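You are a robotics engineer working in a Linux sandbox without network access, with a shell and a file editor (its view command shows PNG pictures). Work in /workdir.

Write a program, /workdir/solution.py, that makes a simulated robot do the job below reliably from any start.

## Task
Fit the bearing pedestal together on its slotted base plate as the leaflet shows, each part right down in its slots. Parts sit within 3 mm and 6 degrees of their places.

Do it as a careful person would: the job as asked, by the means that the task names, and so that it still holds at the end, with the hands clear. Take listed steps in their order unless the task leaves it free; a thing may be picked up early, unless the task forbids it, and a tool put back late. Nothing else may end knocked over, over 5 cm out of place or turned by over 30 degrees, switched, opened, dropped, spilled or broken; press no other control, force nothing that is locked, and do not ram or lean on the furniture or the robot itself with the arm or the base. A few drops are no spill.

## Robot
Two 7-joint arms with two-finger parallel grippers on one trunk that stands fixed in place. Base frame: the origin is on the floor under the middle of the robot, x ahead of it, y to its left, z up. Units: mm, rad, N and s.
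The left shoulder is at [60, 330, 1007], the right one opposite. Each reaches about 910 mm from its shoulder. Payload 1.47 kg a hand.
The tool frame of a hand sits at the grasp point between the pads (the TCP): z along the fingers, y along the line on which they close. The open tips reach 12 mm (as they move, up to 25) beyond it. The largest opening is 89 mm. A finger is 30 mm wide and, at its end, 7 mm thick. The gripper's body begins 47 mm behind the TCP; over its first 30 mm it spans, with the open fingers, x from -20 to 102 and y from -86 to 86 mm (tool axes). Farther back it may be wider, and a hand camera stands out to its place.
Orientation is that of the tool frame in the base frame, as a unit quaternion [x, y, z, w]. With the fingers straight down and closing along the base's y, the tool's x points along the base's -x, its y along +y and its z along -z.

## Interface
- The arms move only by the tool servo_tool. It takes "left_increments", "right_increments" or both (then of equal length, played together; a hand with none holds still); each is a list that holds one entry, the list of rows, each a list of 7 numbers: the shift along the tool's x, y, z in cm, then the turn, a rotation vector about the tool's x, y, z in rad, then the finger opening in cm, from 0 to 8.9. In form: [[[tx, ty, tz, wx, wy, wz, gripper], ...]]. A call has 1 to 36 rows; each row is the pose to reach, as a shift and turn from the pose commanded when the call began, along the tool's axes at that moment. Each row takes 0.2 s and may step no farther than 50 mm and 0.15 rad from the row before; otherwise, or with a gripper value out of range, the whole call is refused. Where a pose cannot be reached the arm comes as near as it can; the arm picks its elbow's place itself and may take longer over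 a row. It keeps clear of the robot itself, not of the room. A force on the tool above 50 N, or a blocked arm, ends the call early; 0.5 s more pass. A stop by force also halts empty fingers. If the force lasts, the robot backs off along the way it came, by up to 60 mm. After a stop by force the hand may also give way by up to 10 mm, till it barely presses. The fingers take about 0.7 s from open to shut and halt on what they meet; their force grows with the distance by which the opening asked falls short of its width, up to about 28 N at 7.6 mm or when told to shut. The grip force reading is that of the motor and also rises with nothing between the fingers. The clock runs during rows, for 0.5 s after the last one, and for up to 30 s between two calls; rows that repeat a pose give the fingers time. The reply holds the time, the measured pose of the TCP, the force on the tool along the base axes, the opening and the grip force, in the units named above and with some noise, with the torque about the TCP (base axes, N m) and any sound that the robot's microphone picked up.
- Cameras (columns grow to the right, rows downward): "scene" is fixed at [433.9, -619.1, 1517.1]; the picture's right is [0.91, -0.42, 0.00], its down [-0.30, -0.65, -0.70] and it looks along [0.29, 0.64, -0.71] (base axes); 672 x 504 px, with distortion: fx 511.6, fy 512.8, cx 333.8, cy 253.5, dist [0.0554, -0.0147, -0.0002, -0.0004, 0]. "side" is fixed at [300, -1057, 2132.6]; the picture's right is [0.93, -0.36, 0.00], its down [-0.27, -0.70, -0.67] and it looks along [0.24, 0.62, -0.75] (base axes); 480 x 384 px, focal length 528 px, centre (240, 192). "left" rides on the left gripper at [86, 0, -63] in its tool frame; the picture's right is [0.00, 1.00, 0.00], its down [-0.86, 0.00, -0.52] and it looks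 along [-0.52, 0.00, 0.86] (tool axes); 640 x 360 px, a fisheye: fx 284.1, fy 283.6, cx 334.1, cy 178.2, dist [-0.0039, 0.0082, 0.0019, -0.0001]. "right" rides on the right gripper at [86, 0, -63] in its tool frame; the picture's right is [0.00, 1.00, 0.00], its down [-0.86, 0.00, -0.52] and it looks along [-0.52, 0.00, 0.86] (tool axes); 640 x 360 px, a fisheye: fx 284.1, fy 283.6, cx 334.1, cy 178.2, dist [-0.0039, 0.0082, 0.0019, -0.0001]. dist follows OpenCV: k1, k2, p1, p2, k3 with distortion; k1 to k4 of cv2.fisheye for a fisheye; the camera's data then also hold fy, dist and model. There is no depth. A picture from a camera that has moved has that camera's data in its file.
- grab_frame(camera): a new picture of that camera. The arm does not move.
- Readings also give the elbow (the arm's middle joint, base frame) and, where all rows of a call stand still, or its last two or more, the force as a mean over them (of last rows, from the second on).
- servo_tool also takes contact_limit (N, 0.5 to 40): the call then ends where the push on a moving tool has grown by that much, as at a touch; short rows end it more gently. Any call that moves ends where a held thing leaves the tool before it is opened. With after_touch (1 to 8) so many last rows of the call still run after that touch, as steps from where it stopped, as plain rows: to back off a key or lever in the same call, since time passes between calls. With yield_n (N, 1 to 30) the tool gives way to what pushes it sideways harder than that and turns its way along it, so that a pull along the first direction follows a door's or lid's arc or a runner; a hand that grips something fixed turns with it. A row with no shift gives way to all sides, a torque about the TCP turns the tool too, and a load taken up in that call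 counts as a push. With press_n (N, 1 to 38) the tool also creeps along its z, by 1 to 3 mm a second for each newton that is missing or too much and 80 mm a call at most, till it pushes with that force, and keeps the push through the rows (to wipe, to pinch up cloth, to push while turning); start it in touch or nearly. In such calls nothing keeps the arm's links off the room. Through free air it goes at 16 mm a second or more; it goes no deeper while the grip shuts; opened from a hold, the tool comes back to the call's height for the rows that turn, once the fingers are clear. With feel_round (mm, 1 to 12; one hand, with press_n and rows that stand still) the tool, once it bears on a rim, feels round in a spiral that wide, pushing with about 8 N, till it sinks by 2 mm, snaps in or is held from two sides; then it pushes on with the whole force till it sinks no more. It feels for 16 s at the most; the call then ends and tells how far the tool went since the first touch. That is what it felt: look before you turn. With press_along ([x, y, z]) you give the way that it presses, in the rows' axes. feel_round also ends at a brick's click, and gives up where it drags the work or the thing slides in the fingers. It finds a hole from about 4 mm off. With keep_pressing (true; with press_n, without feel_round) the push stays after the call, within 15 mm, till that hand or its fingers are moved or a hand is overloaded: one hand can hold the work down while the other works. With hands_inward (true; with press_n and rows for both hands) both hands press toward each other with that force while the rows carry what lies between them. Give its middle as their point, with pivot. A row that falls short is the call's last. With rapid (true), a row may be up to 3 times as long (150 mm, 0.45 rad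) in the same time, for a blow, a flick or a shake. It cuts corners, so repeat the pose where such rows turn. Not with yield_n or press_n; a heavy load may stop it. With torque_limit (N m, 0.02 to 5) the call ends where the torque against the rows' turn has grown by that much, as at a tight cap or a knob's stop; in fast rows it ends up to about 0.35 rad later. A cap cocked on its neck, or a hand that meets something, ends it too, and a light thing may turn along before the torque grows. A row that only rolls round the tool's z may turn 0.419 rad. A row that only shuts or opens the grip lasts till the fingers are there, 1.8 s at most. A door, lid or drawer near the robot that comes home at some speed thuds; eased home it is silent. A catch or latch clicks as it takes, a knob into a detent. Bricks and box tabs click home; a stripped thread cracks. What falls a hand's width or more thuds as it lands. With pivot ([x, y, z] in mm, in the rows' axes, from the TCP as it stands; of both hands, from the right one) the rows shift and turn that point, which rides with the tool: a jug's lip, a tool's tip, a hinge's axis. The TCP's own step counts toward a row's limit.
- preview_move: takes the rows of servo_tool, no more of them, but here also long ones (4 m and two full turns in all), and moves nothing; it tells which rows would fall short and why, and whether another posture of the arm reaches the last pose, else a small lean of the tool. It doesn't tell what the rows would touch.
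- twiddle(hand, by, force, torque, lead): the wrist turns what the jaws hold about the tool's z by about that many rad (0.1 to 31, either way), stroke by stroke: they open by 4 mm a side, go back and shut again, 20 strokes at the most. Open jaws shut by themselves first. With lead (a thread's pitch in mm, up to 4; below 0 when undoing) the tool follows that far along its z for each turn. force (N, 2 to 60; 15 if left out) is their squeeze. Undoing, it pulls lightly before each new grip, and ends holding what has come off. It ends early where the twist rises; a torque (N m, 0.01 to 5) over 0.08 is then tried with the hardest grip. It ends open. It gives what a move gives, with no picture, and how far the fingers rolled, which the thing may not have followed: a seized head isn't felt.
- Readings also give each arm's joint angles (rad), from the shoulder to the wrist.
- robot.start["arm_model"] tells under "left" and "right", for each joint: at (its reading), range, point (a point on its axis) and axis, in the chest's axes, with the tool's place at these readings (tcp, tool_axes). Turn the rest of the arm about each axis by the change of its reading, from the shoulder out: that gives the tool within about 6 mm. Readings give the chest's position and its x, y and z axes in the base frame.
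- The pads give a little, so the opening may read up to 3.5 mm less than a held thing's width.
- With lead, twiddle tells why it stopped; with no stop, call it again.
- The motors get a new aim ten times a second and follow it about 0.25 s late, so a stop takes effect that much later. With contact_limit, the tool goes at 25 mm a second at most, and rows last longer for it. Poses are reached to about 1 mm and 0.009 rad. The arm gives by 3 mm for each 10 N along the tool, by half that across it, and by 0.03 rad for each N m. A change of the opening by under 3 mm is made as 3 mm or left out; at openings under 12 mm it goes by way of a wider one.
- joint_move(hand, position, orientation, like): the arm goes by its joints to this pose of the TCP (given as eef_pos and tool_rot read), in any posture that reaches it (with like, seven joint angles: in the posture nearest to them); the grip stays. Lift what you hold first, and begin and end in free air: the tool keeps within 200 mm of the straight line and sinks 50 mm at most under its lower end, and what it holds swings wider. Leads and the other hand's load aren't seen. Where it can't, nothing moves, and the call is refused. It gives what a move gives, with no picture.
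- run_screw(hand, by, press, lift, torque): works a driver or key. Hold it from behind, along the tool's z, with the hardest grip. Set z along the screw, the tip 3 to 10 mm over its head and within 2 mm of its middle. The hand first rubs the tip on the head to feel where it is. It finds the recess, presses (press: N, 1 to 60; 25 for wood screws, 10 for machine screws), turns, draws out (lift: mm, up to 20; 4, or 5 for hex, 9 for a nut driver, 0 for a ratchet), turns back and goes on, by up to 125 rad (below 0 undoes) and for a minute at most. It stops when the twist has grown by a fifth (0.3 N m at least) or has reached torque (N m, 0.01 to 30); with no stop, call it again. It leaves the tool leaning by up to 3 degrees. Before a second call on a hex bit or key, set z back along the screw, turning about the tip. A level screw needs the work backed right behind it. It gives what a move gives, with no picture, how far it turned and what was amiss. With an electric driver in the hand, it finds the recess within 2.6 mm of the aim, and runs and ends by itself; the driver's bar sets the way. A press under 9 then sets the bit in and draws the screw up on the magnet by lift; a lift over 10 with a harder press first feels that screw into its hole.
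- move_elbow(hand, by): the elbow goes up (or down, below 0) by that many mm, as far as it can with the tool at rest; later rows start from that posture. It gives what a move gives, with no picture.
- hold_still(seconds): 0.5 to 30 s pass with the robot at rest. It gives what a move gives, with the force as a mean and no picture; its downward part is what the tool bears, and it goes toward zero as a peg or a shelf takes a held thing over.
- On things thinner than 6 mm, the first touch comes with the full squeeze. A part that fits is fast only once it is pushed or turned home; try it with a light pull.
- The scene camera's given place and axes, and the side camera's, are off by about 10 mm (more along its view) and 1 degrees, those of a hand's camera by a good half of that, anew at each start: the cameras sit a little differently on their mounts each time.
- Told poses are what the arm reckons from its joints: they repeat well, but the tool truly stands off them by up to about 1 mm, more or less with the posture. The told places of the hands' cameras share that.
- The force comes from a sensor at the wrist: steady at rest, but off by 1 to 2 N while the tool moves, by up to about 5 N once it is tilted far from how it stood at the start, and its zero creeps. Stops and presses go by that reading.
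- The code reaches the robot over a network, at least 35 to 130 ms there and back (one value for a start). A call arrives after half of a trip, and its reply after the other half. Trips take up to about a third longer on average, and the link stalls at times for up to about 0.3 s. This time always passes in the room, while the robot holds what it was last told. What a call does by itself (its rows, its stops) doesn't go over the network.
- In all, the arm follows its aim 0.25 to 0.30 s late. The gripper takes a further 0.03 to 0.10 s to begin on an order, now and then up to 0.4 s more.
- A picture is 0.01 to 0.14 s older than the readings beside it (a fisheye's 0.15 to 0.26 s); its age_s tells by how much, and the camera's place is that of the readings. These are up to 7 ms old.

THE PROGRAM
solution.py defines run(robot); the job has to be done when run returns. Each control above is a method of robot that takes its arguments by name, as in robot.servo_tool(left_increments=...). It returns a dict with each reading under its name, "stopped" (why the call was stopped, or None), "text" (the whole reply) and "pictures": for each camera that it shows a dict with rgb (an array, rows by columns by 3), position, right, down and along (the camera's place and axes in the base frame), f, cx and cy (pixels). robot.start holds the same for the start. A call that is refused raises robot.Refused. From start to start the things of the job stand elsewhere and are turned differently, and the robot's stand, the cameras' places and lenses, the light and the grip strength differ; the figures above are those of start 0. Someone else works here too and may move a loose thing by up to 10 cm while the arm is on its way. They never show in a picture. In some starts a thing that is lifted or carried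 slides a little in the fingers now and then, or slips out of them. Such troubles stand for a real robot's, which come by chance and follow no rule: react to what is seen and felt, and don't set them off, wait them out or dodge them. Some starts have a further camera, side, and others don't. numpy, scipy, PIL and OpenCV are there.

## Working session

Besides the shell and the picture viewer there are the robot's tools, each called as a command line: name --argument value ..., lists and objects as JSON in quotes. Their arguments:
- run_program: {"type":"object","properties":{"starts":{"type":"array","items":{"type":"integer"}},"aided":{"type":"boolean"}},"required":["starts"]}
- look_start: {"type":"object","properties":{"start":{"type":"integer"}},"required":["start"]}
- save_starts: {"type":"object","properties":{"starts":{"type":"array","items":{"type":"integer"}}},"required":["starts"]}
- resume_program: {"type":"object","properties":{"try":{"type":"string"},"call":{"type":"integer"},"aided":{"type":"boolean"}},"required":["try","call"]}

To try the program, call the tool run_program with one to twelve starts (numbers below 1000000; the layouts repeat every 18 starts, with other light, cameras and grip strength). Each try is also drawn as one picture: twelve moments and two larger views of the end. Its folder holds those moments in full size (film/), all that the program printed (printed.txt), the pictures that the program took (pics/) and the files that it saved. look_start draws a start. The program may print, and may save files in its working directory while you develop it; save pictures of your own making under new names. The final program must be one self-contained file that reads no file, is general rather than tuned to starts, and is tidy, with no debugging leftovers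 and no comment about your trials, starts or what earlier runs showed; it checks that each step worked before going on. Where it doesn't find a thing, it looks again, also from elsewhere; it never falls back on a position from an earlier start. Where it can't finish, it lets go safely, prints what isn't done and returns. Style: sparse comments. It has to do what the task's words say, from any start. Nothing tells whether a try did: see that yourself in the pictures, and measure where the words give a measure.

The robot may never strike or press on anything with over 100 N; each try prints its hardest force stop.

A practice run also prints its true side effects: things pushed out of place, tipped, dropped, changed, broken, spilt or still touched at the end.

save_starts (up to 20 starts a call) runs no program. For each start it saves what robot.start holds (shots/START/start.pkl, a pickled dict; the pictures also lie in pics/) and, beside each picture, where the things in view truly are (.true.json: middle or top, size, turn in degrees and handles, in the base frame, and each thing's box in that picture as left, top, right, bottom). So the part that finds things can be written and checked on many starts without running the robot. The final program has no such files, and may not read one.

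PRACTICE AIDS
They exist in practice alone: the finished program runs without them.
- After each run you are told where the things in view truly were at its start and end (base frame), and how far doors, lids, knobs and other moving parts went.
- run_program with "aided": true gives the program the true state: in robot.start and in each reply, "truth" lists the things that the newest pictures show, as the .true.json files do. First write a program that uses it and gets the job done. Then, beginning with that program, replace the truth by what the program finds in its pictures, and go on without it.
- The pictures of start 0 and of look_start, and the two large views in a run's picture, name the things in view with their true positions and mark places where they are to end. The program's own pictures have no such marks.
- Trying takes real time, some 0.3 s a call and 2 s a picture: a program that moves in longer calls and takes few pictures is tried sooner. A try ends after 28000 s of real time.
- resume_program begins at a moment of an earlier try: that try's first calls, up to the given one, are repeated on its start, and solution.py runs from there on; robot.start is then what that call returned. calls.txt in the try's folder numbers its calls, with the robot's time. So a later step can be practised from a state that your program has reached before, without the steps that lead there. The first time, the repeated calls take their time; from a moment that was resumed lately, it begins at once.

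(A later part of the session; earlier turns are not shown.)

```bash
cd /workdir; sed -n 1189,1545p solution.py
```

```text
# ---------------------------------------------------------------- planning

HOVER, APART, GRIPPER_GAP = 62.0, 140.0, 3.5
Move = collections.namedtuple("Move", "hand part grasp goal cost")
Nudge = collections.namedtuple("Nudge", "cost tool lead presses")


class Planner:
    def __init__(self, scene, hands):
        self.scene, self.hands = scene, hands
        self.failures, self.setbacks = collections.Counter(), []

    def clearance(self, part, pose, grasp, carrier=None):
        """The least room that the gripper has as it takes or leaves the part at this pose."""
        others = [t for t in self.scene.known(part, carrier or part) if t.holder not in self.hands]
        least = np.inf
        for opening, rise in ((grasp.width, 0), *((grasp.opening, rise) for rise in (0, 8, 20, 40, 70))):
            points, margins = gripper(opening)
            points = apply(backed(pose @ grasp.pose, rise), points)
            least = min(least, (self.scene.gap(points, others) - margins).min())
            if least < 0 or part.shape.distance(apply(inv(pose), points[margins > 1])).min() < 3:
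                return -1.0
        return least

    def stretch(self, hand, poses):
        """A cost that grows as the poses near the end of the arm's reach, and is infinite under the table's top."""
        room = np.minimum(hand.chain.room(poses), hand.chain.room(poses + frame(HOVER * Z, np.zeros((3, 3)))) + 6)
        lowest = poses[..., 2, 3] + (poses[..., 2, :3] @ gripper(26)[0][::12].T).min(-1)
        possible = (room > 3) & (lowest > self.scene.table - 8) & (poses[..., 2, 2] < -0.2)
        return np.where(possible, (np.maximum(0, 35 - room) / 25) ** 2, np.inf)

    def effort(self, hand, part, pose, grasp, carrier=None):
        room, tool = self.clearance(part, pose, grasp, carrier), pose @ grasp.pose
        if room < 0:
            return np.inf
        setbacks = sum(other is hand and apart(tool, at, 100) < 40 for other, at in self.setbacks)
        return 0.3 * max(0.0, 3 - room) + hand.chain.solve([tool, backed(tool, 25)])[1].max() + 0.5 * setbacks ** 2

    def price(self, grasp):
        return grasp.cost + 2 * self.failures[id(grasp)]

    def choose(self, parts, goals, grasps, goal_costs=0.0, carrier=None):
        """The best way for one hand to bring one of these parts to one of these poses, if there is any."""
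        goals, poses = np.array(goals), np.array([g.pose for g in grasps])
        ways, costs = [], []
        for part, hand in itertools.product(parts, self.hands):
            if part.holder is hand and hand.uses(grasps):
                options = [(hand.hold, 0.0)]
            elif part.holder in self.hands or hand.load:
                continue
            else:
                options = zip(grasps, self.stretch(hand, part.pose @ poses))
            for grasp, stretch in options:
                if np.isfinite(stretch):
                    ways.append((hand, part, grasp))
                    costs.append(self.price(grasp) + stretch + goal_costs + self.stretch(hand, goals @ grasp.pose))
        costs = np.reshape(costs, (len(ways), len(goals)))

        @functools.cache
        def taking(i):
            hand, part, grasp = ways[i]
            return 0.0 if part.holder is hand else self.effort(hand, part, part.pose, grasp)

        best, least, tried = None, np.inf, 0
        for i, k in zip(*np.unravel_index(np.argsort(costs, None), costs.shape)):
            if costs[i, k] >= least or tried > (400 if best is None else 40):
                break
            if costs[i, k] + taking(i) < least:
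                tried += 1
                hand, part, grasp = ways[i]
                total = costs[i, k] + taking(i) + self.effort(hand, part, goals[k], grasp, carrier)
                if total < least:
                    best, least = Move(hand, part, grasp, goals[k], total), total
        return best

    def options(self, part, poses, grasps, pose_costs=0.0):
        """For each hand, its better ways to hold the part at one of these poses."""
        poses, moves = np.array(poses), []
        for hand in self.hands:
            costs = np.array([self.price(g) + pose_costs + self.stretch(hand, poses @ g.pose) for g in grasps])
            found = []
            for i in np.argsort(costs.min(1)):
                for k in np.argsort(costs[i])[:4]:
                    if len(found) < 80 and np.isfinite(costs[i, k]):
                        cost = costs[i, k] + self.effort(hand, part, poses[k], grasps[i])
                        if np.isfinite(cost):
                            found.append(Move(hand, part, grasps[i], poses[k], cost))
                            break
            moves += found
        return sorted(moves, key=lambda m: m.cost)

    def relay(self, part, goals, grasps, goal_costs=0.0):
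        """Moves that pass the part from hand to hand till one of these grasps sets it down at one of these poses."""
        every, lasts = part.kind.all_grasps, self.options(part, goals, grasps, goal_costs)
        held = part.holder in self.hands
        firsts = [Move(part.holder, part, part.holder.hold, None, 0.0)] if held else self.options(part, [part.pose], every)
        chains = [(a, c) for a in firsts for c in lasts if a.hand is not c.hand]
        for hand in self.hands:
            middles = [Move(hand.other, part, g, None, self.price(g) + 3) for g in every if g.cost < 5 and g.width < 10]
            chains += itertools.product([m for m in firsts if m.hand is hand][:5], middles, [m for m in lasts if m.hand is hand][:8])
        gaps, best, least = {}, None, np.inf
        for chain in sorted(chains, key=lambda c: sum(m.cost for m in c)):
            cost, pairs = sum(m.cost for m in chain), list(itertools.pairwise(chain))
            if cost >= least:
                break
            for a, b in pairs:
                key = id(a.grasp), id(b.grasp)
                if cost < least and key not in gaps:
                    gaps[key] = self.between_grippers(a.grasp, b.grasp)
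                cost += 0.3 * max(0, 10 - gaps[key]) if cost < least and gaps[key] > GRIPPER_GAP else np.inf
            if cost < least and all(self.meeting(a.hand, a.grasp, b.grasp) is not None for a, b in pairs):
                best, least = chain, cost
        return best

    def route(self, parts, goals, grasps, goal_costs=0.0, passing=True):
        move = self.choose(parts, goals, grasps, goal_costs)
        if move or not passing:
            return move and [move]
        return next(filter(None, (self.relay(part, goals, grasps, goal_costs) for part in parts)), None)

    def spots(self, part, reserved):
        """Poses at which the part can wait on the table, and how little each suits."""
        scene = self.scene
        vacancy = scene.vacancy([(t.shape, t.pose) for t in scene.known(part) if t.holder not in self.hands] + reserved)
        places = GRID[::8, ::8].reshape(-1, 2)
        far = np.min([np.linalg.norm(places - hand.chain.points[0, :2], axis=1) for hand in self.hands], 0)
        sides = [UPRIGHT, inv(UPRIGHT)] if part.kind.racked else [np.eye(4)]
        rests = [(flat(0, 0, 0, yaw) @ side, 0.0) for yaw in np.radians(np.arange(0, 360, 30)) for side in sides]
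        if part.kind is BOSSES and part.pose[2, 2] < 0.5:
            rests += [(flat(0, 0, 0, yaw) @ LYING @ turn, 4 + np.cos(yaw))
                      for yaw in np.radians(np.arange(90, 271, 45)) for turn in BOSSES.turns]
        poses, costs = [], []
        for rest, extra in rests:
            points = apply(rest, part.shape.points)
            outline = places[:, None] + points[::1 + len(points) // 50, :2]
            gap, inside = vacancy(outline).min(1), scene.on_table(outline).min(1)
            cost = (np.maximum(0, 45 - gap) / 12 + np.maximum(0, 45 - inside) / 20 + np.maximum(0, far - 620) / 25
                    + np.linalg.norm(places - part.pose[:2, 3], axis=1) / 300 + extra)
            cost[(gap < 14) | (inside < 8) | (far > 690)] = np.inf
            for i in np.argsort(cost)[:6]:
                if np.isfinite(cost[i]):
                    poses.append(shifted(rest, [*places[i], scene.table - points[:, 2].min()]))
                    costs.append(cost[i])
        return poses, np.array(costs)

    def slides(self, part, others):
        """Straight ways for a loose part toward freer ground within reach: cost, bearing and length."""
        scene, points, centre = self.scene, apply(part.pose, part.shape.points), apply(part.pose, part.shape.middle)
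        relief = scene.relief([(t.shape, t.pose) for t in others])
        vacancy = {level: cv2.distanceTransform(np.uint8(relief < level + 3), cv2.DIST_L2, 5) * CELL for level in (0, 8, 18)}
        nearest = min((scene.base, scene.large, scene.small), key=lambda t: t.shape.distance(apply(inv(t.pose), centre)))
        slides = []
        for bearing in heading(nearest.pose) + np.radians(np.arange(0, 360, 15)):
            path = np.arange(0, 225, 5)[:, None] * rot(Z, bearing)[:, 0]
            gaps = scene.gap(points[::2] + path[:, None] + 2 * Z, others).min(1)
            blocked = np.cumsum(np.clip(min(gaps[0], 0) - gaps, 0, 2))
            for i in (7, 10, 14, 19, 25, 33, 44):
                end, middle = (points + path[i])[:, :2], (centre + path[i])[:2]
                level = min(vacancy, key=lambda level: abs(level - relief[tuple(cells(middle))]))
                cramped = np.maximum(0, 22 - vacancy[level][tuple(cells(end).T)])
                far = min(np.linalg.norm(middle - hand.chain.points[0, :2]) for hand in self.hands)
                if scene.on_table(middle) > 40:
                    slides.append((cramped.mean() / 2 + cramped.max() / 8 + max(0, far - 660) / 12 + blocked[i] / 2 + i / 16 / self.failures[part]
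                                   + max(0, 70 - scene.on_table(middle)) / 15, bearing, 5 * i))
        return slides

    def presses(self, part):
        """Poses of the shut fingers on the face of a plate that lies flat on the table."""
        points, skin = apply(part.pose, part.shape.points), gripper(0)[0]
        if part.kind is BOSSES or points[:, 2].max() > self.scene.table + 2 * part.shape.half.min() + 3:
            return
        for azimuth, lean, offset in itertools.product(range(0, 360, 30), (0, 15, 30, 45), (0, 0.35, -0.35)):
            R = pointing(*np.radians([azimuth, lean]))
            tip = skin[skin @ R[2] < (skin @ R[2]).min() + 0.1].mean(0)
            face = apply(part.pose, part.shape.middle + offset * part.shape.half * X) + part.shape.half.min() * Z
            yield Nudge(lean / 30 + 3 * abs(offset), frame(face - R @ tip, R), 0.0, True)

    def pushes(self, part, bearing):
        """Poses of the shut fingers just behind a part that is to go this way."""
        axes = flat(*apply(part.pose, part.shape.middle)[:2], 0, bearing)
        ahead, side, height = apply(inv(axes) @ part.pose, part.shape.points).T
        levels = np.arange(max(height.min(), self.scene.table) + 1.8, height.max() - 2, 8)
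        for azimuth, lean, level in itertools.product(np.radians(range(0, 360, 30)), (0, 15, 30), levels):
            R = pointing(azimuth, np.radians(lean))
            skin = gripper(0)[0] @ R.T
            rise = level - skin[:, 2].min()
            foot = skin[skin[:, 2] + rise < height.max() + 1]
            offsets = np.arange(-26, 27, 2)
            outside = np.maximum(foot[:, 1].min() + offsets[:, None] - side, side - foot[:, 1].max() - offsets[:, None])
            met = np.where((outside < -1) & (height > level + 2), ahead, np.inf)
            for offset, beside, row in zip(offsets, outside, met):
                if np.isfinite(row.min()):
                    touching, start = side[row < row.min() + 4], ahead[beside < 2].min() - 3
                    cost = (max(touching.min(), -touching.max(), 0) / 6 + abs(offset) / 20 + lean / 30
                            + (level - levels[0]) / 25 + 0.5 * np.cos(azimuth) ** 2 + 0.7 * abs(np.sin(2 * azimuth)))
                    yield Nudge(0.3 + cost, axes @ frame((start - foot[:, 0].max(), offset, rise), R), row.min() - start, False)

    def nudge(self, part):
        """A hand, where its shut fingers begin, and their stroke, for a loose part that can't be gripped as it lies."""
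        scene, others = self.scene, [t for t in self.scene.known(part) if t.holder not in self.hands]
        skin, margins = gripper(0)
        self.failures[part] += 1
        rng, spread = np.random.default_rng(self.failures[part]), 0.8 * (self.failures[part] - 1)

        def free(poses, step):
            points = skin[::step] @ poses[:, :3, :3].transpose(0, 2, 1) + poses[:, None, :3, 3]
            return (scene.gap(points, others) - margins[::step]).min(1) > 0.2

        @functools.cache
        def starts(bearing):
            nudges = sorted([*self.presses(part), *self.pushes(part, bearing)], key=lambda n: n.cost)
            poses = np.array([n.tool for n in nudges]).reshape(-1, 4, 4)
            usable = np.isfinite([self.stretch(hand, poses) for hand in self.hands]).any(0)
            usable[usable] = free(poses[usable], 23)
            return list(itertools.compress(nudges, usable))

        best, least = None, np.inf
        slides = sorted((cost + spread * rng.random(), *rest) for cost, *rest in self.slides(part, others))
        for cost, bearing, length in slides[:70]:
            way = rot(Z, bearing)[:, 0]
            for nudge in starts(bearing)[:150] if cost < least else ():
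                if cost + nudge.cost >= least:
                    break
                stroke = way * (length + nudge.lead)
                poses = np.array([shifted(nudge.tool, s * stroke) for s in np.linspace(0, 1, 2 + length // 8)]
                                 + [shifted(nudge.tool, s * stroke + z * Z) for s in (0, 1) for z in (15, 35)])
                if free(poses, 23).all() and free(poses, 1).all():
                    for hand in self.hands:
                        total = cost + nudge.cost + self.stretch(hand, poses).max()
                        if not hand.load and total < least and hand.chain.solve(poses[::3])[1].max() < 3:
                            best, least = (hand, nudge, stroke), total
        return best

    def needs(self, holder):
        """The plain tool poses at which the remaining work on this holder is done, each with its hand."""
        scene, needs = self.scene, []
        for kind in KINDS[:-1]:
            parts = [t for t in scene.waiting(kind) if t in scene.known() and holder in (scene.base, t.holder)]
            if parts:
                picks = np.array([levelled(t.pose) @ kind.plain for t in parts])
                hand = max(self.hands, key=lambda h: h.chain.room(picks).min())
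                poses = [holder.pose @ p @ kind.plain for p in scene.open_places(kind)] if holder is scene.base else picks
                needs += [(hand, backed(pose, 25)) for pose in poses]
        return needs

    def room(self, holder, shifts):
        moved = np.zeros((len(shifts), 4, 4))
        moved[:, :3, 3] = shifts
        return np.min([hand.chain.room(pose + moved) for hand, pose in self.needs(holder)] + [np.full(len(shifts), 16)], 0)

    def shift(self, holder):
        """The slide that brings the work on this holder within reach, and how far it nudges the plate rest."""
        scene, now = self.scene, self.room(holder, [np.zeros(3)])[0]
        best, least = (np.zeros(3), 0.0), -8 * now - 45
        if now > 5:
            return best
        shifts = np.array([(x, y, 0.0) for x in range(-220, 61, 5) for y in range(-200, 201, 5)])
        length = np.linalg.norm(shifts, axis=1)
        costs = length - 8 * self.room(holder, shifts)
        walls = scene.vacancy([(t.shape, t.pose) for t in scene.known(holder, scene.rest) if t.kind is None])
        rest = scene.vacancy([(t.shape, t.pose) for t in scene.known() if t is scene.rest])
        rim = apply(holder.pose, holder.shape.points)[:, :2]
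        for i in np.argsort(costs):
            if costs[i] >= least:
                break
            path = rim + np.linspace(0, 1, 2 + int(length[i] / 4))[:, None, None] * shifts[i, :2]
            if (scene.on_table(path[-1]).min() < -60 or scene.on_table(path[-1].mean(0)) < 70
                    or (walls(path) < np.minimum(walls(rim) - CELL, 9)).any()):
                continue
            nudge = length[i] * np.maximum.accumulate((rest(path) < CELL).any(1)).mean()
            if nudge < 36 and costs[i] + 3 * nudge < least:
                best, least = (shifts[i], nudge), costs[i] + 3 * nudge
        return best

    def swept(self, holder, shift):
        return [(holder.shape, shifted(holder.pose, s * shift)) for s in np.linspace(0, 1, 2 + int(np.linalg.norm(shift) / 15))]

    def between_grippers(self, one, other):
        """The room between two grippers on one part, as the second comes and the first goes."""
        least = np.inf
        for a, b in ((one, other), (other, one)):
            still = cKDTree(apply(a.pose, gripper(a.width)[0]))
            for opening, back in ((b.width, 0), (b.opening, 0), (b.opening, 15), (b.opening, 40)):
                points, margins = gripper(opening)
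                points = apply(b.pose @ frame(-back * Z), points)
                least = min(least, (still.query(points, distance_upper_bound=30)[0] - margins).min())
                if least < GRIPPER_GAP:
                    return least
        return least

    def meeting(self, giver, given, taken):
        """A pose of the part over the table at which both hands can hold it."""
        across = unit(taken.pose[:3, 2] - given.pose[:3, 2]) * giver.side
        first = unit(np.cross(across, [0.3, 0.5, 0.8]))
        level = np.array([first, across, np.cross(first, across)])
        centre = (given.pose[:3, 3] + taken.pose[:3, 3]) / 2
        poses = np.array([frame((x, 0, z), rot(X, roll) @ rot(Y, pitch) @ level) @ frame(-centre)
                          for x in (600, 660) for z in (960, 1010) for roll in (0, 0.3, -0.3)
                          for pitch in np.radians(np.arange(0, 360, 20))])
        cost = poses[:, 2, 3] / 100
        for hand, grasp in ((giver, given), (giver.other, taken)):
            for tools in (poses @ grasp.pose, frame(APART * hand.side * Y) @ poses @ grasp.pose @ frame(-HOVER * Z)):
                skins = gripper(40)[0][::8] @ tools[:, :3, :3].transpose(0, 2, 1) + tools[:, None, :3, 3]
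                cost = cost + hand.chain.solve(tools)[1] + np.maximum(0, tools[:, 2, 2] + 0.5)
                cost[(skins[..., 2].min(1) < TRAVEL) | (skins[..., 0].max(1) > 780)] = np.inf
        return poses[cost.argmin()] if np.isfinite(cost.min()) else None


# ---------------------------------------------------------------- the job

OVERVIEW = [((620, 400), 370, -22, 72), ((780, 300), 330, 0, 65), ((600, 60), 370, 10, 72), ((600, 250), 340, 180, 80)]
CLOSER = [((500, 520), 300, -70, 75), ((760, 480), 280, -10, 55), ((780, 130), 280, 20, 55), ((520, 130), 300, -70, 75)]


class Job:
    def __init__(self, robot):
        self.robot, self.reply, self.scene = robot, robot.start, Scene()
        self.hands = [Hand(self, name) for name in HANDS]
        self.planner = Planner(self.scene, self.hands)
        self.active = None
        self.slid = {}

    def call(self, control, **arguments):
        try:
            self.reply = getattr(self.robot, control)(**arguments)
        except self.robot.Refused as refusal:
            raise Refusal(f"{control} was refused: {refusal}") from None
        for hand in self.hands:
            part = hand.load
            if part and hand.opening < 0.45 * hand.grasp.width:
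                part.put(None)
                for each in self.hands:
                    each.aim = each.pose
                raise Trouble(f"a {part.name} slipped out of the fingers")
        return self.reply["stopped"]

    def make_way(self, hand):
        if self.active is not hand:
            self.active = hand.other
            self.active.retire()
            self.active = hand

    @contextlib.contextmanager
    def attempt(self, hand, tool):
        """Where a step at this pose of the tool fails, but for a slip, later plans shun the pose."""
        load = hand.load
        try:
            yield
        except Trouble:
            if hand.load is load:
                self.planner.setbacks.append((hand, tool))
                hand.balks += 1
            raise

    # ------------------------------------------------------------ seeing

    def pictures(self, hand, places):
```

```bash
cd /workdir; sed -n 1545,2024p solution.py
```

```text
    def pictures(self, hand, places):
        views = []
        for (x, y), distance, azimuth, elevation in places if hand.load is None else ():
            target = np.array([x, y * hand.side, self.scene.table + 10])
            with contextlib.suppress(Refusal):
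                views.append(hand.look_from(viewpoint(target, distance, np.radians(azimuth * hand.side), elevation)))
        return views

    def go_round(self, centre, directions=((-120, 80), (-40, 55), (40, 55), (120, 80)), hand=None):
        """Views of this point from about these directions: azimuths from the arm's own, and elevations."""
        hand = hand or min((h for h in self.hands if not h.load), key=lambda h: np.linalg.norm(h.chain.points[0] - centre))
        bearing = np.arctan2(*(centre - hand.chain.points[0])[1::-1])
        options = list(itertools.product((0, 20, -20, 40, -40), (0, 10, -10, 20, -20), (250, 290)))
        views = []
        for azimuth, elevation in directions:
            poses = np.array([viewpoint(centre, d, bearing + np.radians(azimuth + a), elevation + e) for a, e, d in options])
            skins = np.array([apply(pose, gripper(89)[0][::10]) for pose in poses])
            cost = hand.chain.solve(poses)[1] + np.abs(options) @ [0.01, 0.03, 0.005]
            cost[(skins[..., 0].max(1) > centre[0] + 150) | (skins[..., 2].min(1) < CLEAR + 15)] = np.inf
            if np.isfinite(cost.min()):
                with contextlib.suppress(Refusal):
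                    views.append(hand.look_from(poses[cost.argmin()]))
        return views

    def calibrate(self, hand, overview):
        """Finds how the hand's camera is mounted, from views of the base plate from all sides; returns these."""
        def spot(view, pose, span):
            start = search(BASE, pose, [view], [span, span, 0.6 * span, 0, 0, span / 500], cell=3)[0]
            return fit(BASE, start, [view], [20, 20, 20, 0.05, 0.05, 0.05], reaches=(7, 4, 2.5, 1.5))

        def misses(z):
            rows = [untwist(inv(base @ twist(z[6:])) @ v.pose @ twist(z[:6]) @ inv(v.pose) @ f.pose)
                    * 250 / np.linalg.norm((v.pose - base)[:3, 3]) for v, f in sightings]
            return np.r_[np.ravel(rows * np.repeat([1, 150], 3)), z[:6] * np.repeat([0.02, 10], 3), 0.3 * z[8]]

        hand.mount, fits = NOMINAL_MOUNT, []
        for view in overview:
            chart = Chart([view], self.scene.table)
            guesses = chart.match(BASE.prisms[0].loops, 8, chart.level(8)[Chart.STEEL], np.radians(np.arange(0, 180, 2.5)), 2)
            fits += [spot(view, pose, 20) for pose in guesses]
        rough = max(fits, key=lambda f: f.merit, default=Fit(None))
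        if rough.share < 0.45:
            return None
        base = flat(*rough.pose[:2, 3], self.scene.table + 8, heading(rough.pose))
        views = self.go_round(base[:3, 3], ((-135, 85), (-45, 45), (45, 50), (135, 80)), hand)
        for span in (30, 6):
            sightings = [(view, f) for view in overview + views if (f := spot(view, base, span)).share > 0.45]
            if sum(view in views for view, _ in sightings) < 3:
                return None
            result = least_squares(misses, np.zeros(12), loss="cauchy")
            hand.mount, base = hand.mount @ twist(result.x[:6]), base @ twist(result.x[6:])
        return views if np.percentile(np.abs(result.fun), 80) < 0.8 else None

    def survey(self):
        views = []
        for hand in self.hands:
            for places in (OVERVIEW, OVERVIEW, CLOSER):
                overview = self.pictures(hand, places)
                around_base = self.calibrate(hand, overview)
                if around_base:
                    views += overview + around_base
                    break
            else:
                raise Trouble("the base plate was not found")
        self.scene.outline = Chart(views, self.scene.table).outline()
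        self.review(views)

    def further_views(self):
        """More and more views, for as long as something is missing."""
        yield []
        for holder in (self.scene.base, None, self.scene.large, self.scene.small):
            if holder is None:
                yield [v for hand in self.hands[::-1] for v in self.pictures(hand, CLOSER)]
            elif holder.at is not None:
                yield self.go_round(holder.at[:3, 3])

    def review(self, views=None):
        """Looks over the whole table, and finds what is not where it was."""
        scene = self.scene
        views = views or [v for hand in self.hands for v in self.pictures(hand, OVERVIEW)]
        free = [t for t in scene.known() if t.holder is None and not (t.kind and t.kind.racked)]
        for thing in free:
            seen = scene.settle(thing, thing.at, scene.best_views(views, thing.at, 3), 6)
            if seen.count > 50:
                thing.put(seen.pose if seen.share > thing.least_share else None)
        for more in self.further_views():
            views += more
            chart = Chart(views, scene.table)
            for thing in scene.things:
                if thing.at is None:
                    self.seek(thing, chart)
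            missing = [t for t in scene.things if t.at is None and t not in (scene.rest, scene.leaflet)]
            standing = [t for t in scene.known() if t.kind and t.holder not in self.hands and (t.holder or t.kind.racked)]
            missing = missing or [part for part in standing if not self.account_for(part, chart)]
            if not missing:
                return
        raise Trouble(f"a {missing[0].name} was not found")

    def account_for(self, part, chart):
        """Whether the part is where it was, or else is found elsewhere."""
        at, holder = part.at, part.holder
        if not self.scene.confirm(part, self.scene.best_views(chart.views, (holder or part).pose, 4)):
            part.put(None)
            self.seek(part, chart)
        found = part.at is not None
        if not found:
            part.at, part.holder = at, holder
        return found

    def seek(self, thing, chart):
        """Finds the thing on the chart, with a closer look where that leaves a doubt."""
        scene, looked = self.scene, []
        for seen in scene.candidates(thing, chart):
            centre = apply(seen.pose, thing.shape.middle)
            if thing.kind is None:
                if seen.share > 0.45 and seen.count > 50:
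                    return scene.adopt(thing, seen.pose)
            elif seen.sure and not thing.kind.racked:
                return scene.adopt(thing, seen.pose)
            elif len(looked) < 2 and all(np.linalg.norm(centre - other) > 50 for other in looked):
                looked.append(centre)
                if self.look_closer(thing, seen.pose):
                    return

    def look_closer(self, part, pose):
        """Looks for the part at about this pose from all sides; tells whether it is there."""
        scene, views = self.scene, self.go_round(apply(pose, part.shape.middle))
        for thing in scene.known():
            if thing in (scene.base, scene.large, scene.small) and np.linalg.norm((thing.pose - pose)[:3, 3]) < 220:
                seen = scene.settle(thing, thing.pose, views, 4)
                if seen.share > 0.55 and seen.count > 200:
                    thing.put(seen.pose)
        fits = scene.candidates(part, Chart(views, scene.table), pose)
        if fits and fits[0].share > part.least_share and fits[0].count > 40:
            scene.adopt(part, fits[0].pose)
        return part.at is not None

    def locate(self, thing, view, span=6):
        """Takes the thing's pose from this view; a mere glimpse of the base plate only confirms it."""
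        fits = []
        for reach, rise in ((0, 0), (span, 0), (span + 4, 2)):
            fits.append(self.scene.settle(thing, shifted(thing.pose, rise * Z), [view], reach))
            seen = max(fits, key=lambda f: f.share - 0.02 * min(5, apart(f.pose, thing.pose)))
            hidden = thing is self.scene.base and seen.count < 250
            if reach and seen.share > thing.least_share + (-0.12 if hidden else 0.03) and seen.count > 30:
                return thing.put(thing.pose if hidden and seen.count < 100 else seen.pose)
        raise Trouble(f"the {thing.name} is not where it was")

    def check_load(self, hand, *views):
        """Measures how the part sits in the fingers; tells whether it has slid in them."""
        part = hand.load
        held, others = Group([(part.shape, part.at)]), [*self.scene.around(part), (fingers(hand.grasp.width), hand.pose)]
        edge_on = all(view.sees_edge_on(part.shape, part.pose) for view in views)
        slack = EDGE_ON_SLACK if edge_on else [1, 0.5, 1, 0.01, 0.02, 0.005]
        seen, slid = fit(held, hand.pose, views, slack, others), Fit(hand.pose)
        if not edge_on and seen.share < 0.72:
            down = -9 * unit(hand.pose[2, :3] * [1, 0, 1]) @ hand.pose[:3, :3].T
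            start = search(held, shifted(hand.pose, down), views, [15, 0, 18, 0, 0.45, 0], others, 1.8)[0]
            slid = fit(held, start, views, slack, others)
        seen = slid if slid.beats(seen) else seen
        if seen.share > 0.5:
            part.put(seen.pose @ part.at, hand)
        return seen.share > 0.5 and apart(seen.pose, hand.pose) > 2

    # ------------------------------------------------------------ handling

    def close_on(self, move):
        """From HOVER away, brings the fingers round the part and shuts them."""
        hand, grasp = move.hand, move.grasp
        tool = move.part.pose @ grasp.pose
        hand.slide(shifted(tool, (HOVER - 4) * unit((hand.aim - tool)[:3, 3])))
        hand.push(tool, 5, step=6)
        if apart(hand.aim, tool) < 3:
            hand.grip(0)
            if abs(hand.opening - grasp.width + 0.7) < 2.5:
                return
            hand.grip(grasp.opening)
        self.planner.failures[id(grasp)] += 1
        hand.slide(shifted(tool, HOVER * unit((backed(tool, 1) - tool)[:3, 3]) if move.part.holder not in self.hands else -HOVER * tool[:3, 2]))
        raise Trouble(f"the fingers did not get a {move.part.name}")

    def take_hold(self, move):
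        """Shuts the fingers on the part; tells whether it did, or found the part elsewhere than planned."""
        hand, part = move.hand, move.part
        planned = part.pose @ move.grasp.pose
        with self.attempt(hand, planned):
            hand.travel(backed(planned, HOVER), move.grasp.opening)
            view = hand.look()
            self.locate(part.holder or part, view)
        if part.holder and not self.scene.confirm(part, [view]):
            raise Trouble(f"a {part.name} is not where it was")
        if apart(planned, part.pose @ move.grasp.pose) > 6:
            return False
        self.close_on(move)
        return True

    def attach(self, move):
        off = untwist(inv(move.hand.pose) @ move.part.pose @ move.grasp.pose) * [1, 0, 1, 0, 1, 0]
        move.part.at, move.part.holder = twist(off) @ inv(move.grasp.pose), move.hand
        move.hand.grasp, move.hand.balks = move.grasp, 0

    @contextlib.contextmanager
    def together(self, giver, grasp):
        """Holds the load out over the table, with the other hand HOVER away from this grasp and looking at it."""
        taker, meeting = giver.other, self.planner.meeting(giver, giver.hold, grasp)
        if meeting is None:
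            raise Trouble(f"the hands can't meet with a {giver.load.name}")
        poses = {giver: meeting @ giver.hold.pose, taker: meeting @ grasp.pose @ frame(-HOVER * Z)}
        self.make_way(giver)
        self.active = None
        for hand, pose in poses.items():
            pose = shifted(pose, APART * hand.side * Y)
            hand.jump(pose, hand.chain.solve(pose)[0][0])
        try:
            giver.slide(poses[giver])
            taker.slide(poses[taker], opening=grasp.opening)
            yield self.check_load(giver, giver.look(), taker.look())
        finally:
            for hand in poses:
                hand.slide(shifted(hand.aim, APART * hand.side * Y))

    def examine(self, hand):
        """Shows the face of the plate in this hand to the other one; tells whether it has slid."""
        look = viewpoint(hand.load.shape.middle - 10 * Z, 190, QUARTER, -10) @ frame(HOVER * Z)
        with self.together(hand, Grasp(look, 89, 89, 0)) as slid:
            return slid

    def hand_over(self, move):
        giver = move.hand.other
        with self.together(giver, move.grasp):
            self.close_on(move)
            self.attach(move)
            giver.grip(giver.grasp.opening)
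            giver.slide(giver.aim @ frame(-HOVER * Z), step=15)
            self.check_load(move.hand, giver.look(), move.hand.look())

    def fetch(self, moves):
        """Brings the part into the hand of the last move; tells whether it did."""
        hand, part = moves[0].hand, moves[0].part
        if part.holder is not hand:
            if not self.take_hold(moves[0]):
                return False
            self.attach(moves[0])
            hand.slide(shifted(hand.aim, 14 * Z), step=4)
            hand.rise()
        for move in moves[1:]:
            self.hand_over(move)
        return True

    def let_go(self, hand, pose, holder=None):
        hand.load.put(pose, holder)
        hand.grip(hand.grasp.opening)
        hand.slide(shifted(hand.aim, 12 * Z), shifted(hand.aim, HOVER * Z), step=12)

    def seat(self, hand, place):
        """Puts the part that the hand holds down into its slots."""
        part, kind, base = hand.load, hand.load.kind, self.scene.base

        def tool(rise, aside=0):
            return levelled(base.pose @ place) @ frame((aside, 0, rise)) @ inv(part.at)

        def height():
            return (inv(base.pose @ place) @ part.pose)[2, 3]

        def line_up(pose):
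            for _ in range(3):
                planned = pose()
                hand.travel(planned)
                view = hand.look()
                self.check_load(hand, view)
                self.locate(base, view)
                if apart(planned, pose()) < 4:
                    return
                if np.isinf(self.planner.effort(hand, part, base.pose @ place, hand.hold)):
                    break
            raise Trouble(f"a {part.name} can't be lined up with its place")

        line_up(lambda: hand.raised(tool(0, kind.aside), CLEAR))
        for _ in range(2):
            line_up(lambda: tool(kind.entry + 20, kind.aside))
            hand.slide(tool(kind.entry + 18), step=2)
            for _ in range(4):
                hand.slide(shifted(hand.aim, -(height() + 2) * Z), step=2, contact_limit=3)
                touch = height()
                if touch < 3.5:
                    break
                hand.feel()
                if not 2 < height() < touch - 1.5:
                    break
            borne = hand.push(shifted(hand.aim, -(height() + 12) * Z), 6)
            home = -3.5 < height() < 3
            if borne and (height() < 24 and hand.caught() if kind.racked else home):
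                self.let_go(hand, base.pose @ place, base)
                view = hand.look()
                self.locate(base, view)
                if not home or not self.scene.confirm(part, [view]):
                    self.inspect()
                return
            hand.slide(shifted(hand.aim, (kind.entry + 20 - height()) * Z), step=4)
        raise Trouble(f"a {part.name} does not go into its place")

    def park(self, part, reserved=()):
        """Sets the part down on a free spot of the table, within easy reach."""
        spots, costs = self.planner.spots(part, [(BASE, self.scene.base.pose), *reserved])
        moves = spots and self.planner.route([part], spots, part.kind.all_grasps, costs)
        if not moves:
            if part.holder is None:
                return self.nudge(part)
            self.put_down(part.holder)
            raise Trouble(f"a {part.name} had to be put down as it was held")
        if self.fetch(moves):
            hand, goal = moves[-1].hand, moves[-1].goal
            with self.attempt(hand, goal @ inv(part.at)):
                hand.travel(shifted(goal, 25 * Z) @ inv(part.at))
                self.check_load(hand, hand.look())
                hand.slide(shifted(goal, 22 * Z) @ inv(part.at))
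                hand.push(shifted(hand.aim, -32 * Z), 2)
                if part.pose[2, 3] - goal[2, 3] > 15:
                    raise Trouble(f"a {part.name} did not come down on the table")
            self.let_go(hand, shifted(goal, (part.pose - goal)[:3, 3] * [1, 1, 0]))

    def nudge(self, part):
        """Slides a part that can't be gripped where it lies, with the shut fingers on it or behind it."""
        way = self.planner.nudge(part)
        if way is None:
            raise Trouble(f"there is no way to get at a {part.name}")
        hand, nudge, stroke = way
        hand.travel(shifted(nudge.tool, 30 * Z), 0)
        met = hand.push(shifted(nudge.tool, -10 * nudge.presses * Z), 2)
        if nudge.presses and met:
            path = [shifted(hand.aim, stroke * s) for s in np.linspace(0, 1, 26)]
            hand.follow([hand.aim] * 8 + path + path[-1:], press_n=13, press_along=(-hand.aim[2, :3]).tolist())
        elif not nudge.presses:
            hand.slide(shifted(hand.aim, stroke), step=2, contact_limit=6)
        moved = (hand.aim - nudge.tool)[:3, 3] * [1, 1, 0] - nudge.lead * unit(stroke)
        hand.slide(shifted(hand.aim, 12 * Z - 2 * unit(stroke)), shifted(hand.aim, HOVER * Z), step=12)
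        pose, part.at = shifted(part.pose, moved), None
        if not self.look_closer(part, pose):
            raise Trouble(f"a {part.name} is not where it was slid")

    def drag(self, holder, shift):
        """Slides a board or the base plate over the table by a part that stands in it."""
        moves = [self.planner.choose([part], [shifted(part.pose, shift)], DRAGGING, carrier=holder)
                 for part in self.scene.parts(holder) if part.kind.racked]
        moves = sorted(filter(None, moves), key=lambda m: (m.part.kind is not WEBS, np.linalg.norm(m.part.at[:2, 3])))
        if not moves:
            raise Trouble(f"there is no way to slide the {holder.name}")
        move, hand = moves[0], moves[0].hand
        if self.take_hold(move):
            before, held = holder.pose, inv(hand.pose) @ holder.pose
            goal = shifted(hand.pose, shift)
            hand.slide(shifted(hand.aim, -4 * Z))
            for _ in range(2):
                hand.slide(shifted(hand.aim, (goal - hand.pose)[:3, 3] * [1, 1, 0]), step=4, contact_limit=25)
            hand.slide(frame(hand.pose[:3, 3], hand.aim[:3, :3]))
            hand.push(shifted(hand.aim, -12 * Z), 6)
            holder.put(levelled(shifted(hand.pose @ held, (before - hand.pose @ held)[2, 3] * Z)))
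            self.slid[holder] = self.slid.get(holder, 0) + (holder.pose - before)[:3, 3]
            hand.grip(move.grasp.opening)
            hand.slide(shifted(hand.aim, 12 * Z), shifted(hand.aim, HOVER * Z), step=12)
            self.locate(holder, hand.look(), 12)

    # ------------------------------------------------------------ the order of the work

    def prepare(self):
        """Does one thing that has to be done before the next part goes in; tells whether there was any."""
        scene, planner = self.scene, self.planner
        slides = {holder: planner.shift(holder) for holder in (scene.large, scene.small, scene.base)}
        for board in (scene.large, scene.small):
            way_back = -self.slid.get(board, np.zeros(3))
            if np.linalg.norm(way_back) > 30 and planner.room(board, way_back[None])[0] > 5:
                slides[board] = way_back, 0.0
        slides = {holder: slide for holder, slide in slides.items() if slide[0].any()}
        reserved = [area for holder, (shift, _) in slides.items() for area in planner.swept(holder, shift)]
        if any(nudge for _, nudge in slides.values()):
            reserved += planner.swept(scene.rest, sum(nudge * unit(shift) for shift, nudge in slides.values()))
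        racked = [(t.shape, t.pose) for t in scene.things if t.holder in (scene.large, scene.small)]
        vacancy = scene.vacancy([(BASE, scene.base.pose), *racked, *reserved])
        for part in sorted(scene.loose(), key=lambda t: t is scene.top):
            if vacancy(apply(part.pose, part.shape.points)[:, :2]).min() < 10:
                self.park(part, reserved)
                return True
        for holder, (shift, nudge) in slides.items():
            if scene.parts(holder):
                self.drag(holder, shift)
                if nudge:
                    self.review()
                return True
        return False

    def advance(self, kind):
        """Does the next thing toward fitting a part of this kind."""
        scene, planner = self.scene, self.planner
        held = [hand.load for hand in self.hands if hand.load]
        if held and (held[0].kind is not kind or held[0].holder.balks > 3):
            return self.park(held[0])
        parts = held or scene.fallen(kind)
        if not parts and self.prepare():
            return
        parts = parts or scene.waiting(kind)
        goals = [scene.base.pose @ place @ turn for place in scene.open_places(kind) for turn in kind.turns]
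        moves = planner.route(parts, goals, kind.grasps, passing=kind.racked)
        if not moves:
            if parts[0].holder in (scene.large, scene.small):
                raise Trouble(f"there is no way to bring a {kind.name} to its place")
            return self.park(parts[0])
        hand, goal = moves[-1].hand, moves[-1].goal
        place = inv(scene.base.pose) @ goal
        if self.fetch(moves):
            with self.attempt(hand, goal @ hand.hold.pose):
                self.seat(hand, place)

    def inspect(self):
        """Looks at the pedestal from several sides."""
        scene = self.scene
        views = self.go_round(scene.base.pose[:3, 3] + 30 * Z, ((-135, 65), (-50, 45), (50, 45), (135, 65)))
        scene.base.put(scene.settle(scene.base, scene.base.pose, views, 6).pose)
        for part in scene.parts(scene.base):
            proud = scene.proud(part, views)
            if proud is not None or not scene.confirm(part, views):
                part.put(proud)
                raise Trouble(f"a {part.name} does not stand in its place")

    def undone(self):
        return [kind for kind in KINDS if self.scene.open_places(kind)]

    def take_stock(self):
        """After a trouble: a plate in hand may have slid, or else things on the table may have moved."""
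        with contextlib.suppress(Trouble):
            if any(self.examine(hand) for hand in self.hands if hand.load and hand.grasp.width < 10):
                return
        self.review()

    def assemble(self):
        spent, doubt = collections.Counter(), False
        while True:
            fitted, trouble = len(self.scene.parts(self.scene.base)), None
            try:
                if doubt:
                    self.take_stock()
                if not self.undone():
                    return self.inspect()
                self.advance(self.undone()[0])
            except Trouble as caught:
                trouble = caught
            doubt = trouble is not None
            spent[fitted] += 1 + doubt
            if spent[fitted] > 30:
                raise trouble or Trouble("the work makes no headway")
            if doubt:
                print(f"{trouble}; looking again")

    def put_down(self, hand):
        """Lays the hand's load, as it is held, on the freest part of the table within its reach."""
        scene, places = self.scene, GRID[::8, ::8].reshape(-1, 2)
        room = np.minimum(scene.vacancy(scene.around(hand.load))(places), scene.on_table(places))
        room[np.linalg.norm(places - hand.chain.points[0, :2], axis=1) > 600] = 0
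        hand.travel(hand.raised(frame((*places[room.argmax()], 0), hand.aim[:3, :3]), scene.table + 20))
        hand.push(shifted(hand.aim, -30 * Z), 2)
        self.let_go(hand, None)

    def finish(self):
        for hand in self.hands:
            if hand.load:
                self.put_down(hand)
        for hand in self.hands:
            hand.retire()


def run(robot):
    job = Job(robot)
    try:
        job.survey()
        job.assemble()
    except Trouble as trouble:
        print(f"Not finished: {trouble}. Still to fit: {', '.join(kind.name for kind in job.undone()) or 'nothing'}.")
    try:
        job.finish()
    except Trouble as trouble:
        print(f"The hands are not clear: {trouble}.")
```

```bash
cd /workdir; sed -n 338,446p solution.py
```

```text
    def all_grasps(self):
        return self.grasps + (from_all_sides(self.shape.prisms[0]) if self.shape is not BOSS else [])


QUARTER = np.pi / 2
WEBS = Kind("web", WEB, [flat(0, y, 0) for y in (19, -19)], from_above([30], [0, 12, -12, 24, -24], [0, 10, 20, 30], 5, 24))
GUSSETS = Kind("gusset", GUSSET, fourfold(lambda a, b: flat(24 * a, 40 * b, 0, b * QUARTER)),
               from_above([14, 22], [2, 6], [0, 10, 20], 5, 20), turns=1, aside=3)
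RIBS = Kind("rib", RIB, [flat(x, 0, 0, QUARTER) for x in (70, -70)],
            from_above([36, 46], [0], [0, 5], 5, 22) + from_above([18], [40, -40], [0, 15], 5, 20), entry=60)
LUGS = Kind("lug", LUG, [flat(x, 0, 0, QUARTER) for x in (116, -116)], from_above([22, 32], [0], [0, 10, 20, 30], 5, 18))
TOPS = Kind("top plate", TOP, [flat(0, 0, 68)], from_above([-6.6, -5, -3.6, -2.6], [0, 12, -12, 24, -24], [0, 10, 20], 58, 66))
BOSSES = Kind("boss", BOSS, [flat(x, 0, 68) for x in (47, -47)],
              from_above([4, 2], [0], range(0, 136, 15), 26, 40, range(0, 360, 15)), turns=12)
KINDS = [WEBS, GUSSETS, RIBS, LUGS, TOPS, BOSSES]
DRAGGING = from_above([12, 22, 32], [0], [0, 10, 20], 5, 18)


# ---------------------------------------------------------------- pictures

def lookup(image, uv):
    return cv2.remap(np.float32(image), np.float32(uv), None, cv2.INTER_LINEAR)


def edge_gaps(image):
    """For each of eight directions, how many pixels away the next edge is."""
    image = cv2.GaussianBlur(np.float32(image), (0, 0), 0.8)
    gx, gy = (cv2.Sobel(image, cv2.CV_32F, *d) for d in ((1, 0), (0, 1)))
    edges = cv2.Canny(gx.astype(np.int16), gy.astype(np.int16), 18, 36, L2gradient=True) > 0
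    turn = np.arctan2(2 * (gx * gy).sum(2), (gx * gx - gy * gy).sum(2))
    return np.array([cv2.distanceTransform(np.uint8(~edges | (np.cos(turn - k * np.pi / 4) < 0.75)), cv2.DIST_L2, 3)
                     .clip(0, 30).astype(np.float16) for k in range(8)])


def direction(u, v):
    return np.round(np.arctan2(v, u) * 8 / np.pi).astype(int) % 8


class View:
    """A hand camera's picture, with the pose of the tool and the opening when it was taken."""

    def __init__(self, picture, tcp, opening, hand):
        self.picture, self.opening, self.hand = picture, opening, hand
        axes = square(np.c_[picture["right"], picture["down"], picture["along"]])
        self.tool = frame(tcp, axes @ NOMINAL_MOUNT[:3, :3].T)
        self.image = np.ascontiguousarray(picture["rgb"], np.uint8)
        self.height, self.width = self.image.shape[:2]

    @property
    def pose(self):
        return self.tool @ self.hand.mount

    def project(self, points):
        c = self.picture
        q = apply(inv(self.pose), points)
        r = np.hypot(q[..., 0], q[..., 1]) + 1e-9
        angle = np.minimum(np.arctan2(r, q[..., 2]), 1.6)
        scale = angle * np.polyval([*c["dist"][3::-1], 1], angle ** 2) / r
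        return q[..., :2] * scale[..., None] * [c["f"], c["fy"]] + [c["cx"], c["cy"]]

    def mask(self):
        """0 at the rim of the picture, 1 on the fingers, 2 elsewhere."""
        v, u = np.mgrid[:self.height, :self.width]
        fingers = np.zeros(u.shape, np.uint8)
        for low, high in finger_boxes(self.opening):
            corners = np.array(list(itertools.product(*zip(low - 1.0, high + 1.0))))
            hull = cv2.convexHull(self.project(apply(self.tool, corners)).round().astype(np.int32))
            cv2.fillConvexPoly(fingers, hull, 1)
        mask = (np.hypot(u - self.picture["cx"], v - self.picture["cy"]) < 1.08 * self.picture["f"]) * (2 - fingers)
        mask[:3] = mask[-3:] = mask[:, :3] = mask[:, -3:] = 0
        return mask

    def clear(self, uv, before_fingers=0):
        i = np.clip(uv + 0.5, 0, [self.width - 1, self.height - 1]).astype(int)
        return self.mask[i[..., 1], i[..., 0]] + before_fingers >= 2

    def shows(self, points):
        x, y, z = apply(inv(self.tool), points).T
        return self.clear(self.project(points), (x > 15.5) & (z < 100) & (np.abs(y) < self.opening / 2 + 3))

    def sees_edge_on(self, shape, pose):
        normal = (pose @ shape.prisms[0].place)[:3, 2]
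        return shape is not BOSS and abs(unit(self.pose[:3, 3] - apply(pose, shape.middle)) @ normal) < 0.2

    def outlines(self):
        return edge_gaps(self.image)

    def stuff(self):
        """Three layers that tell where the picture has the colour of the table's top, of wood and of steel."""
        logs = np.log(cv2.GaussianBlur(np.float32(self.image), (0, 0), 1.0) + 4)
        tint = logs[..., ::2] - logs[..., 1:2]
        lit = tint[self.image.max(2) > 40]
        tint -= np.median(lit[lit[:, 0] < np.percentile(lit[:, 0], 30)], 0)
        bare, blue = np.linalg.norm(tint, axis=2) < 0.13, tint[..., 1] > 0
        return np.dstack([bare, ~bare & ~blue, ~bare & blue])

    def trace(self, shape, pose, others=()):
        """The shape's edge points that can be seen, their pixels, and the normals there."""
        e, eye = shape.edges, apply(inv(pose), self.pose[:3, 3])
        sight = unit(eye - e[:, :3])
        one, two = (sight * e[:, 6:9]).sum(1), (sight * e[:, 9:12]).sum(1)
        e = e[(np.maximum(one, two) > 0) & ((e[:, 12] == 0) | (one * two < 0))]
        e = e[self.shows(apply(pose, e[:, :3]))]
        lifted = e[:, :3] + 0.4 * (e[:, 6:9] + e[:, 9:12])
```

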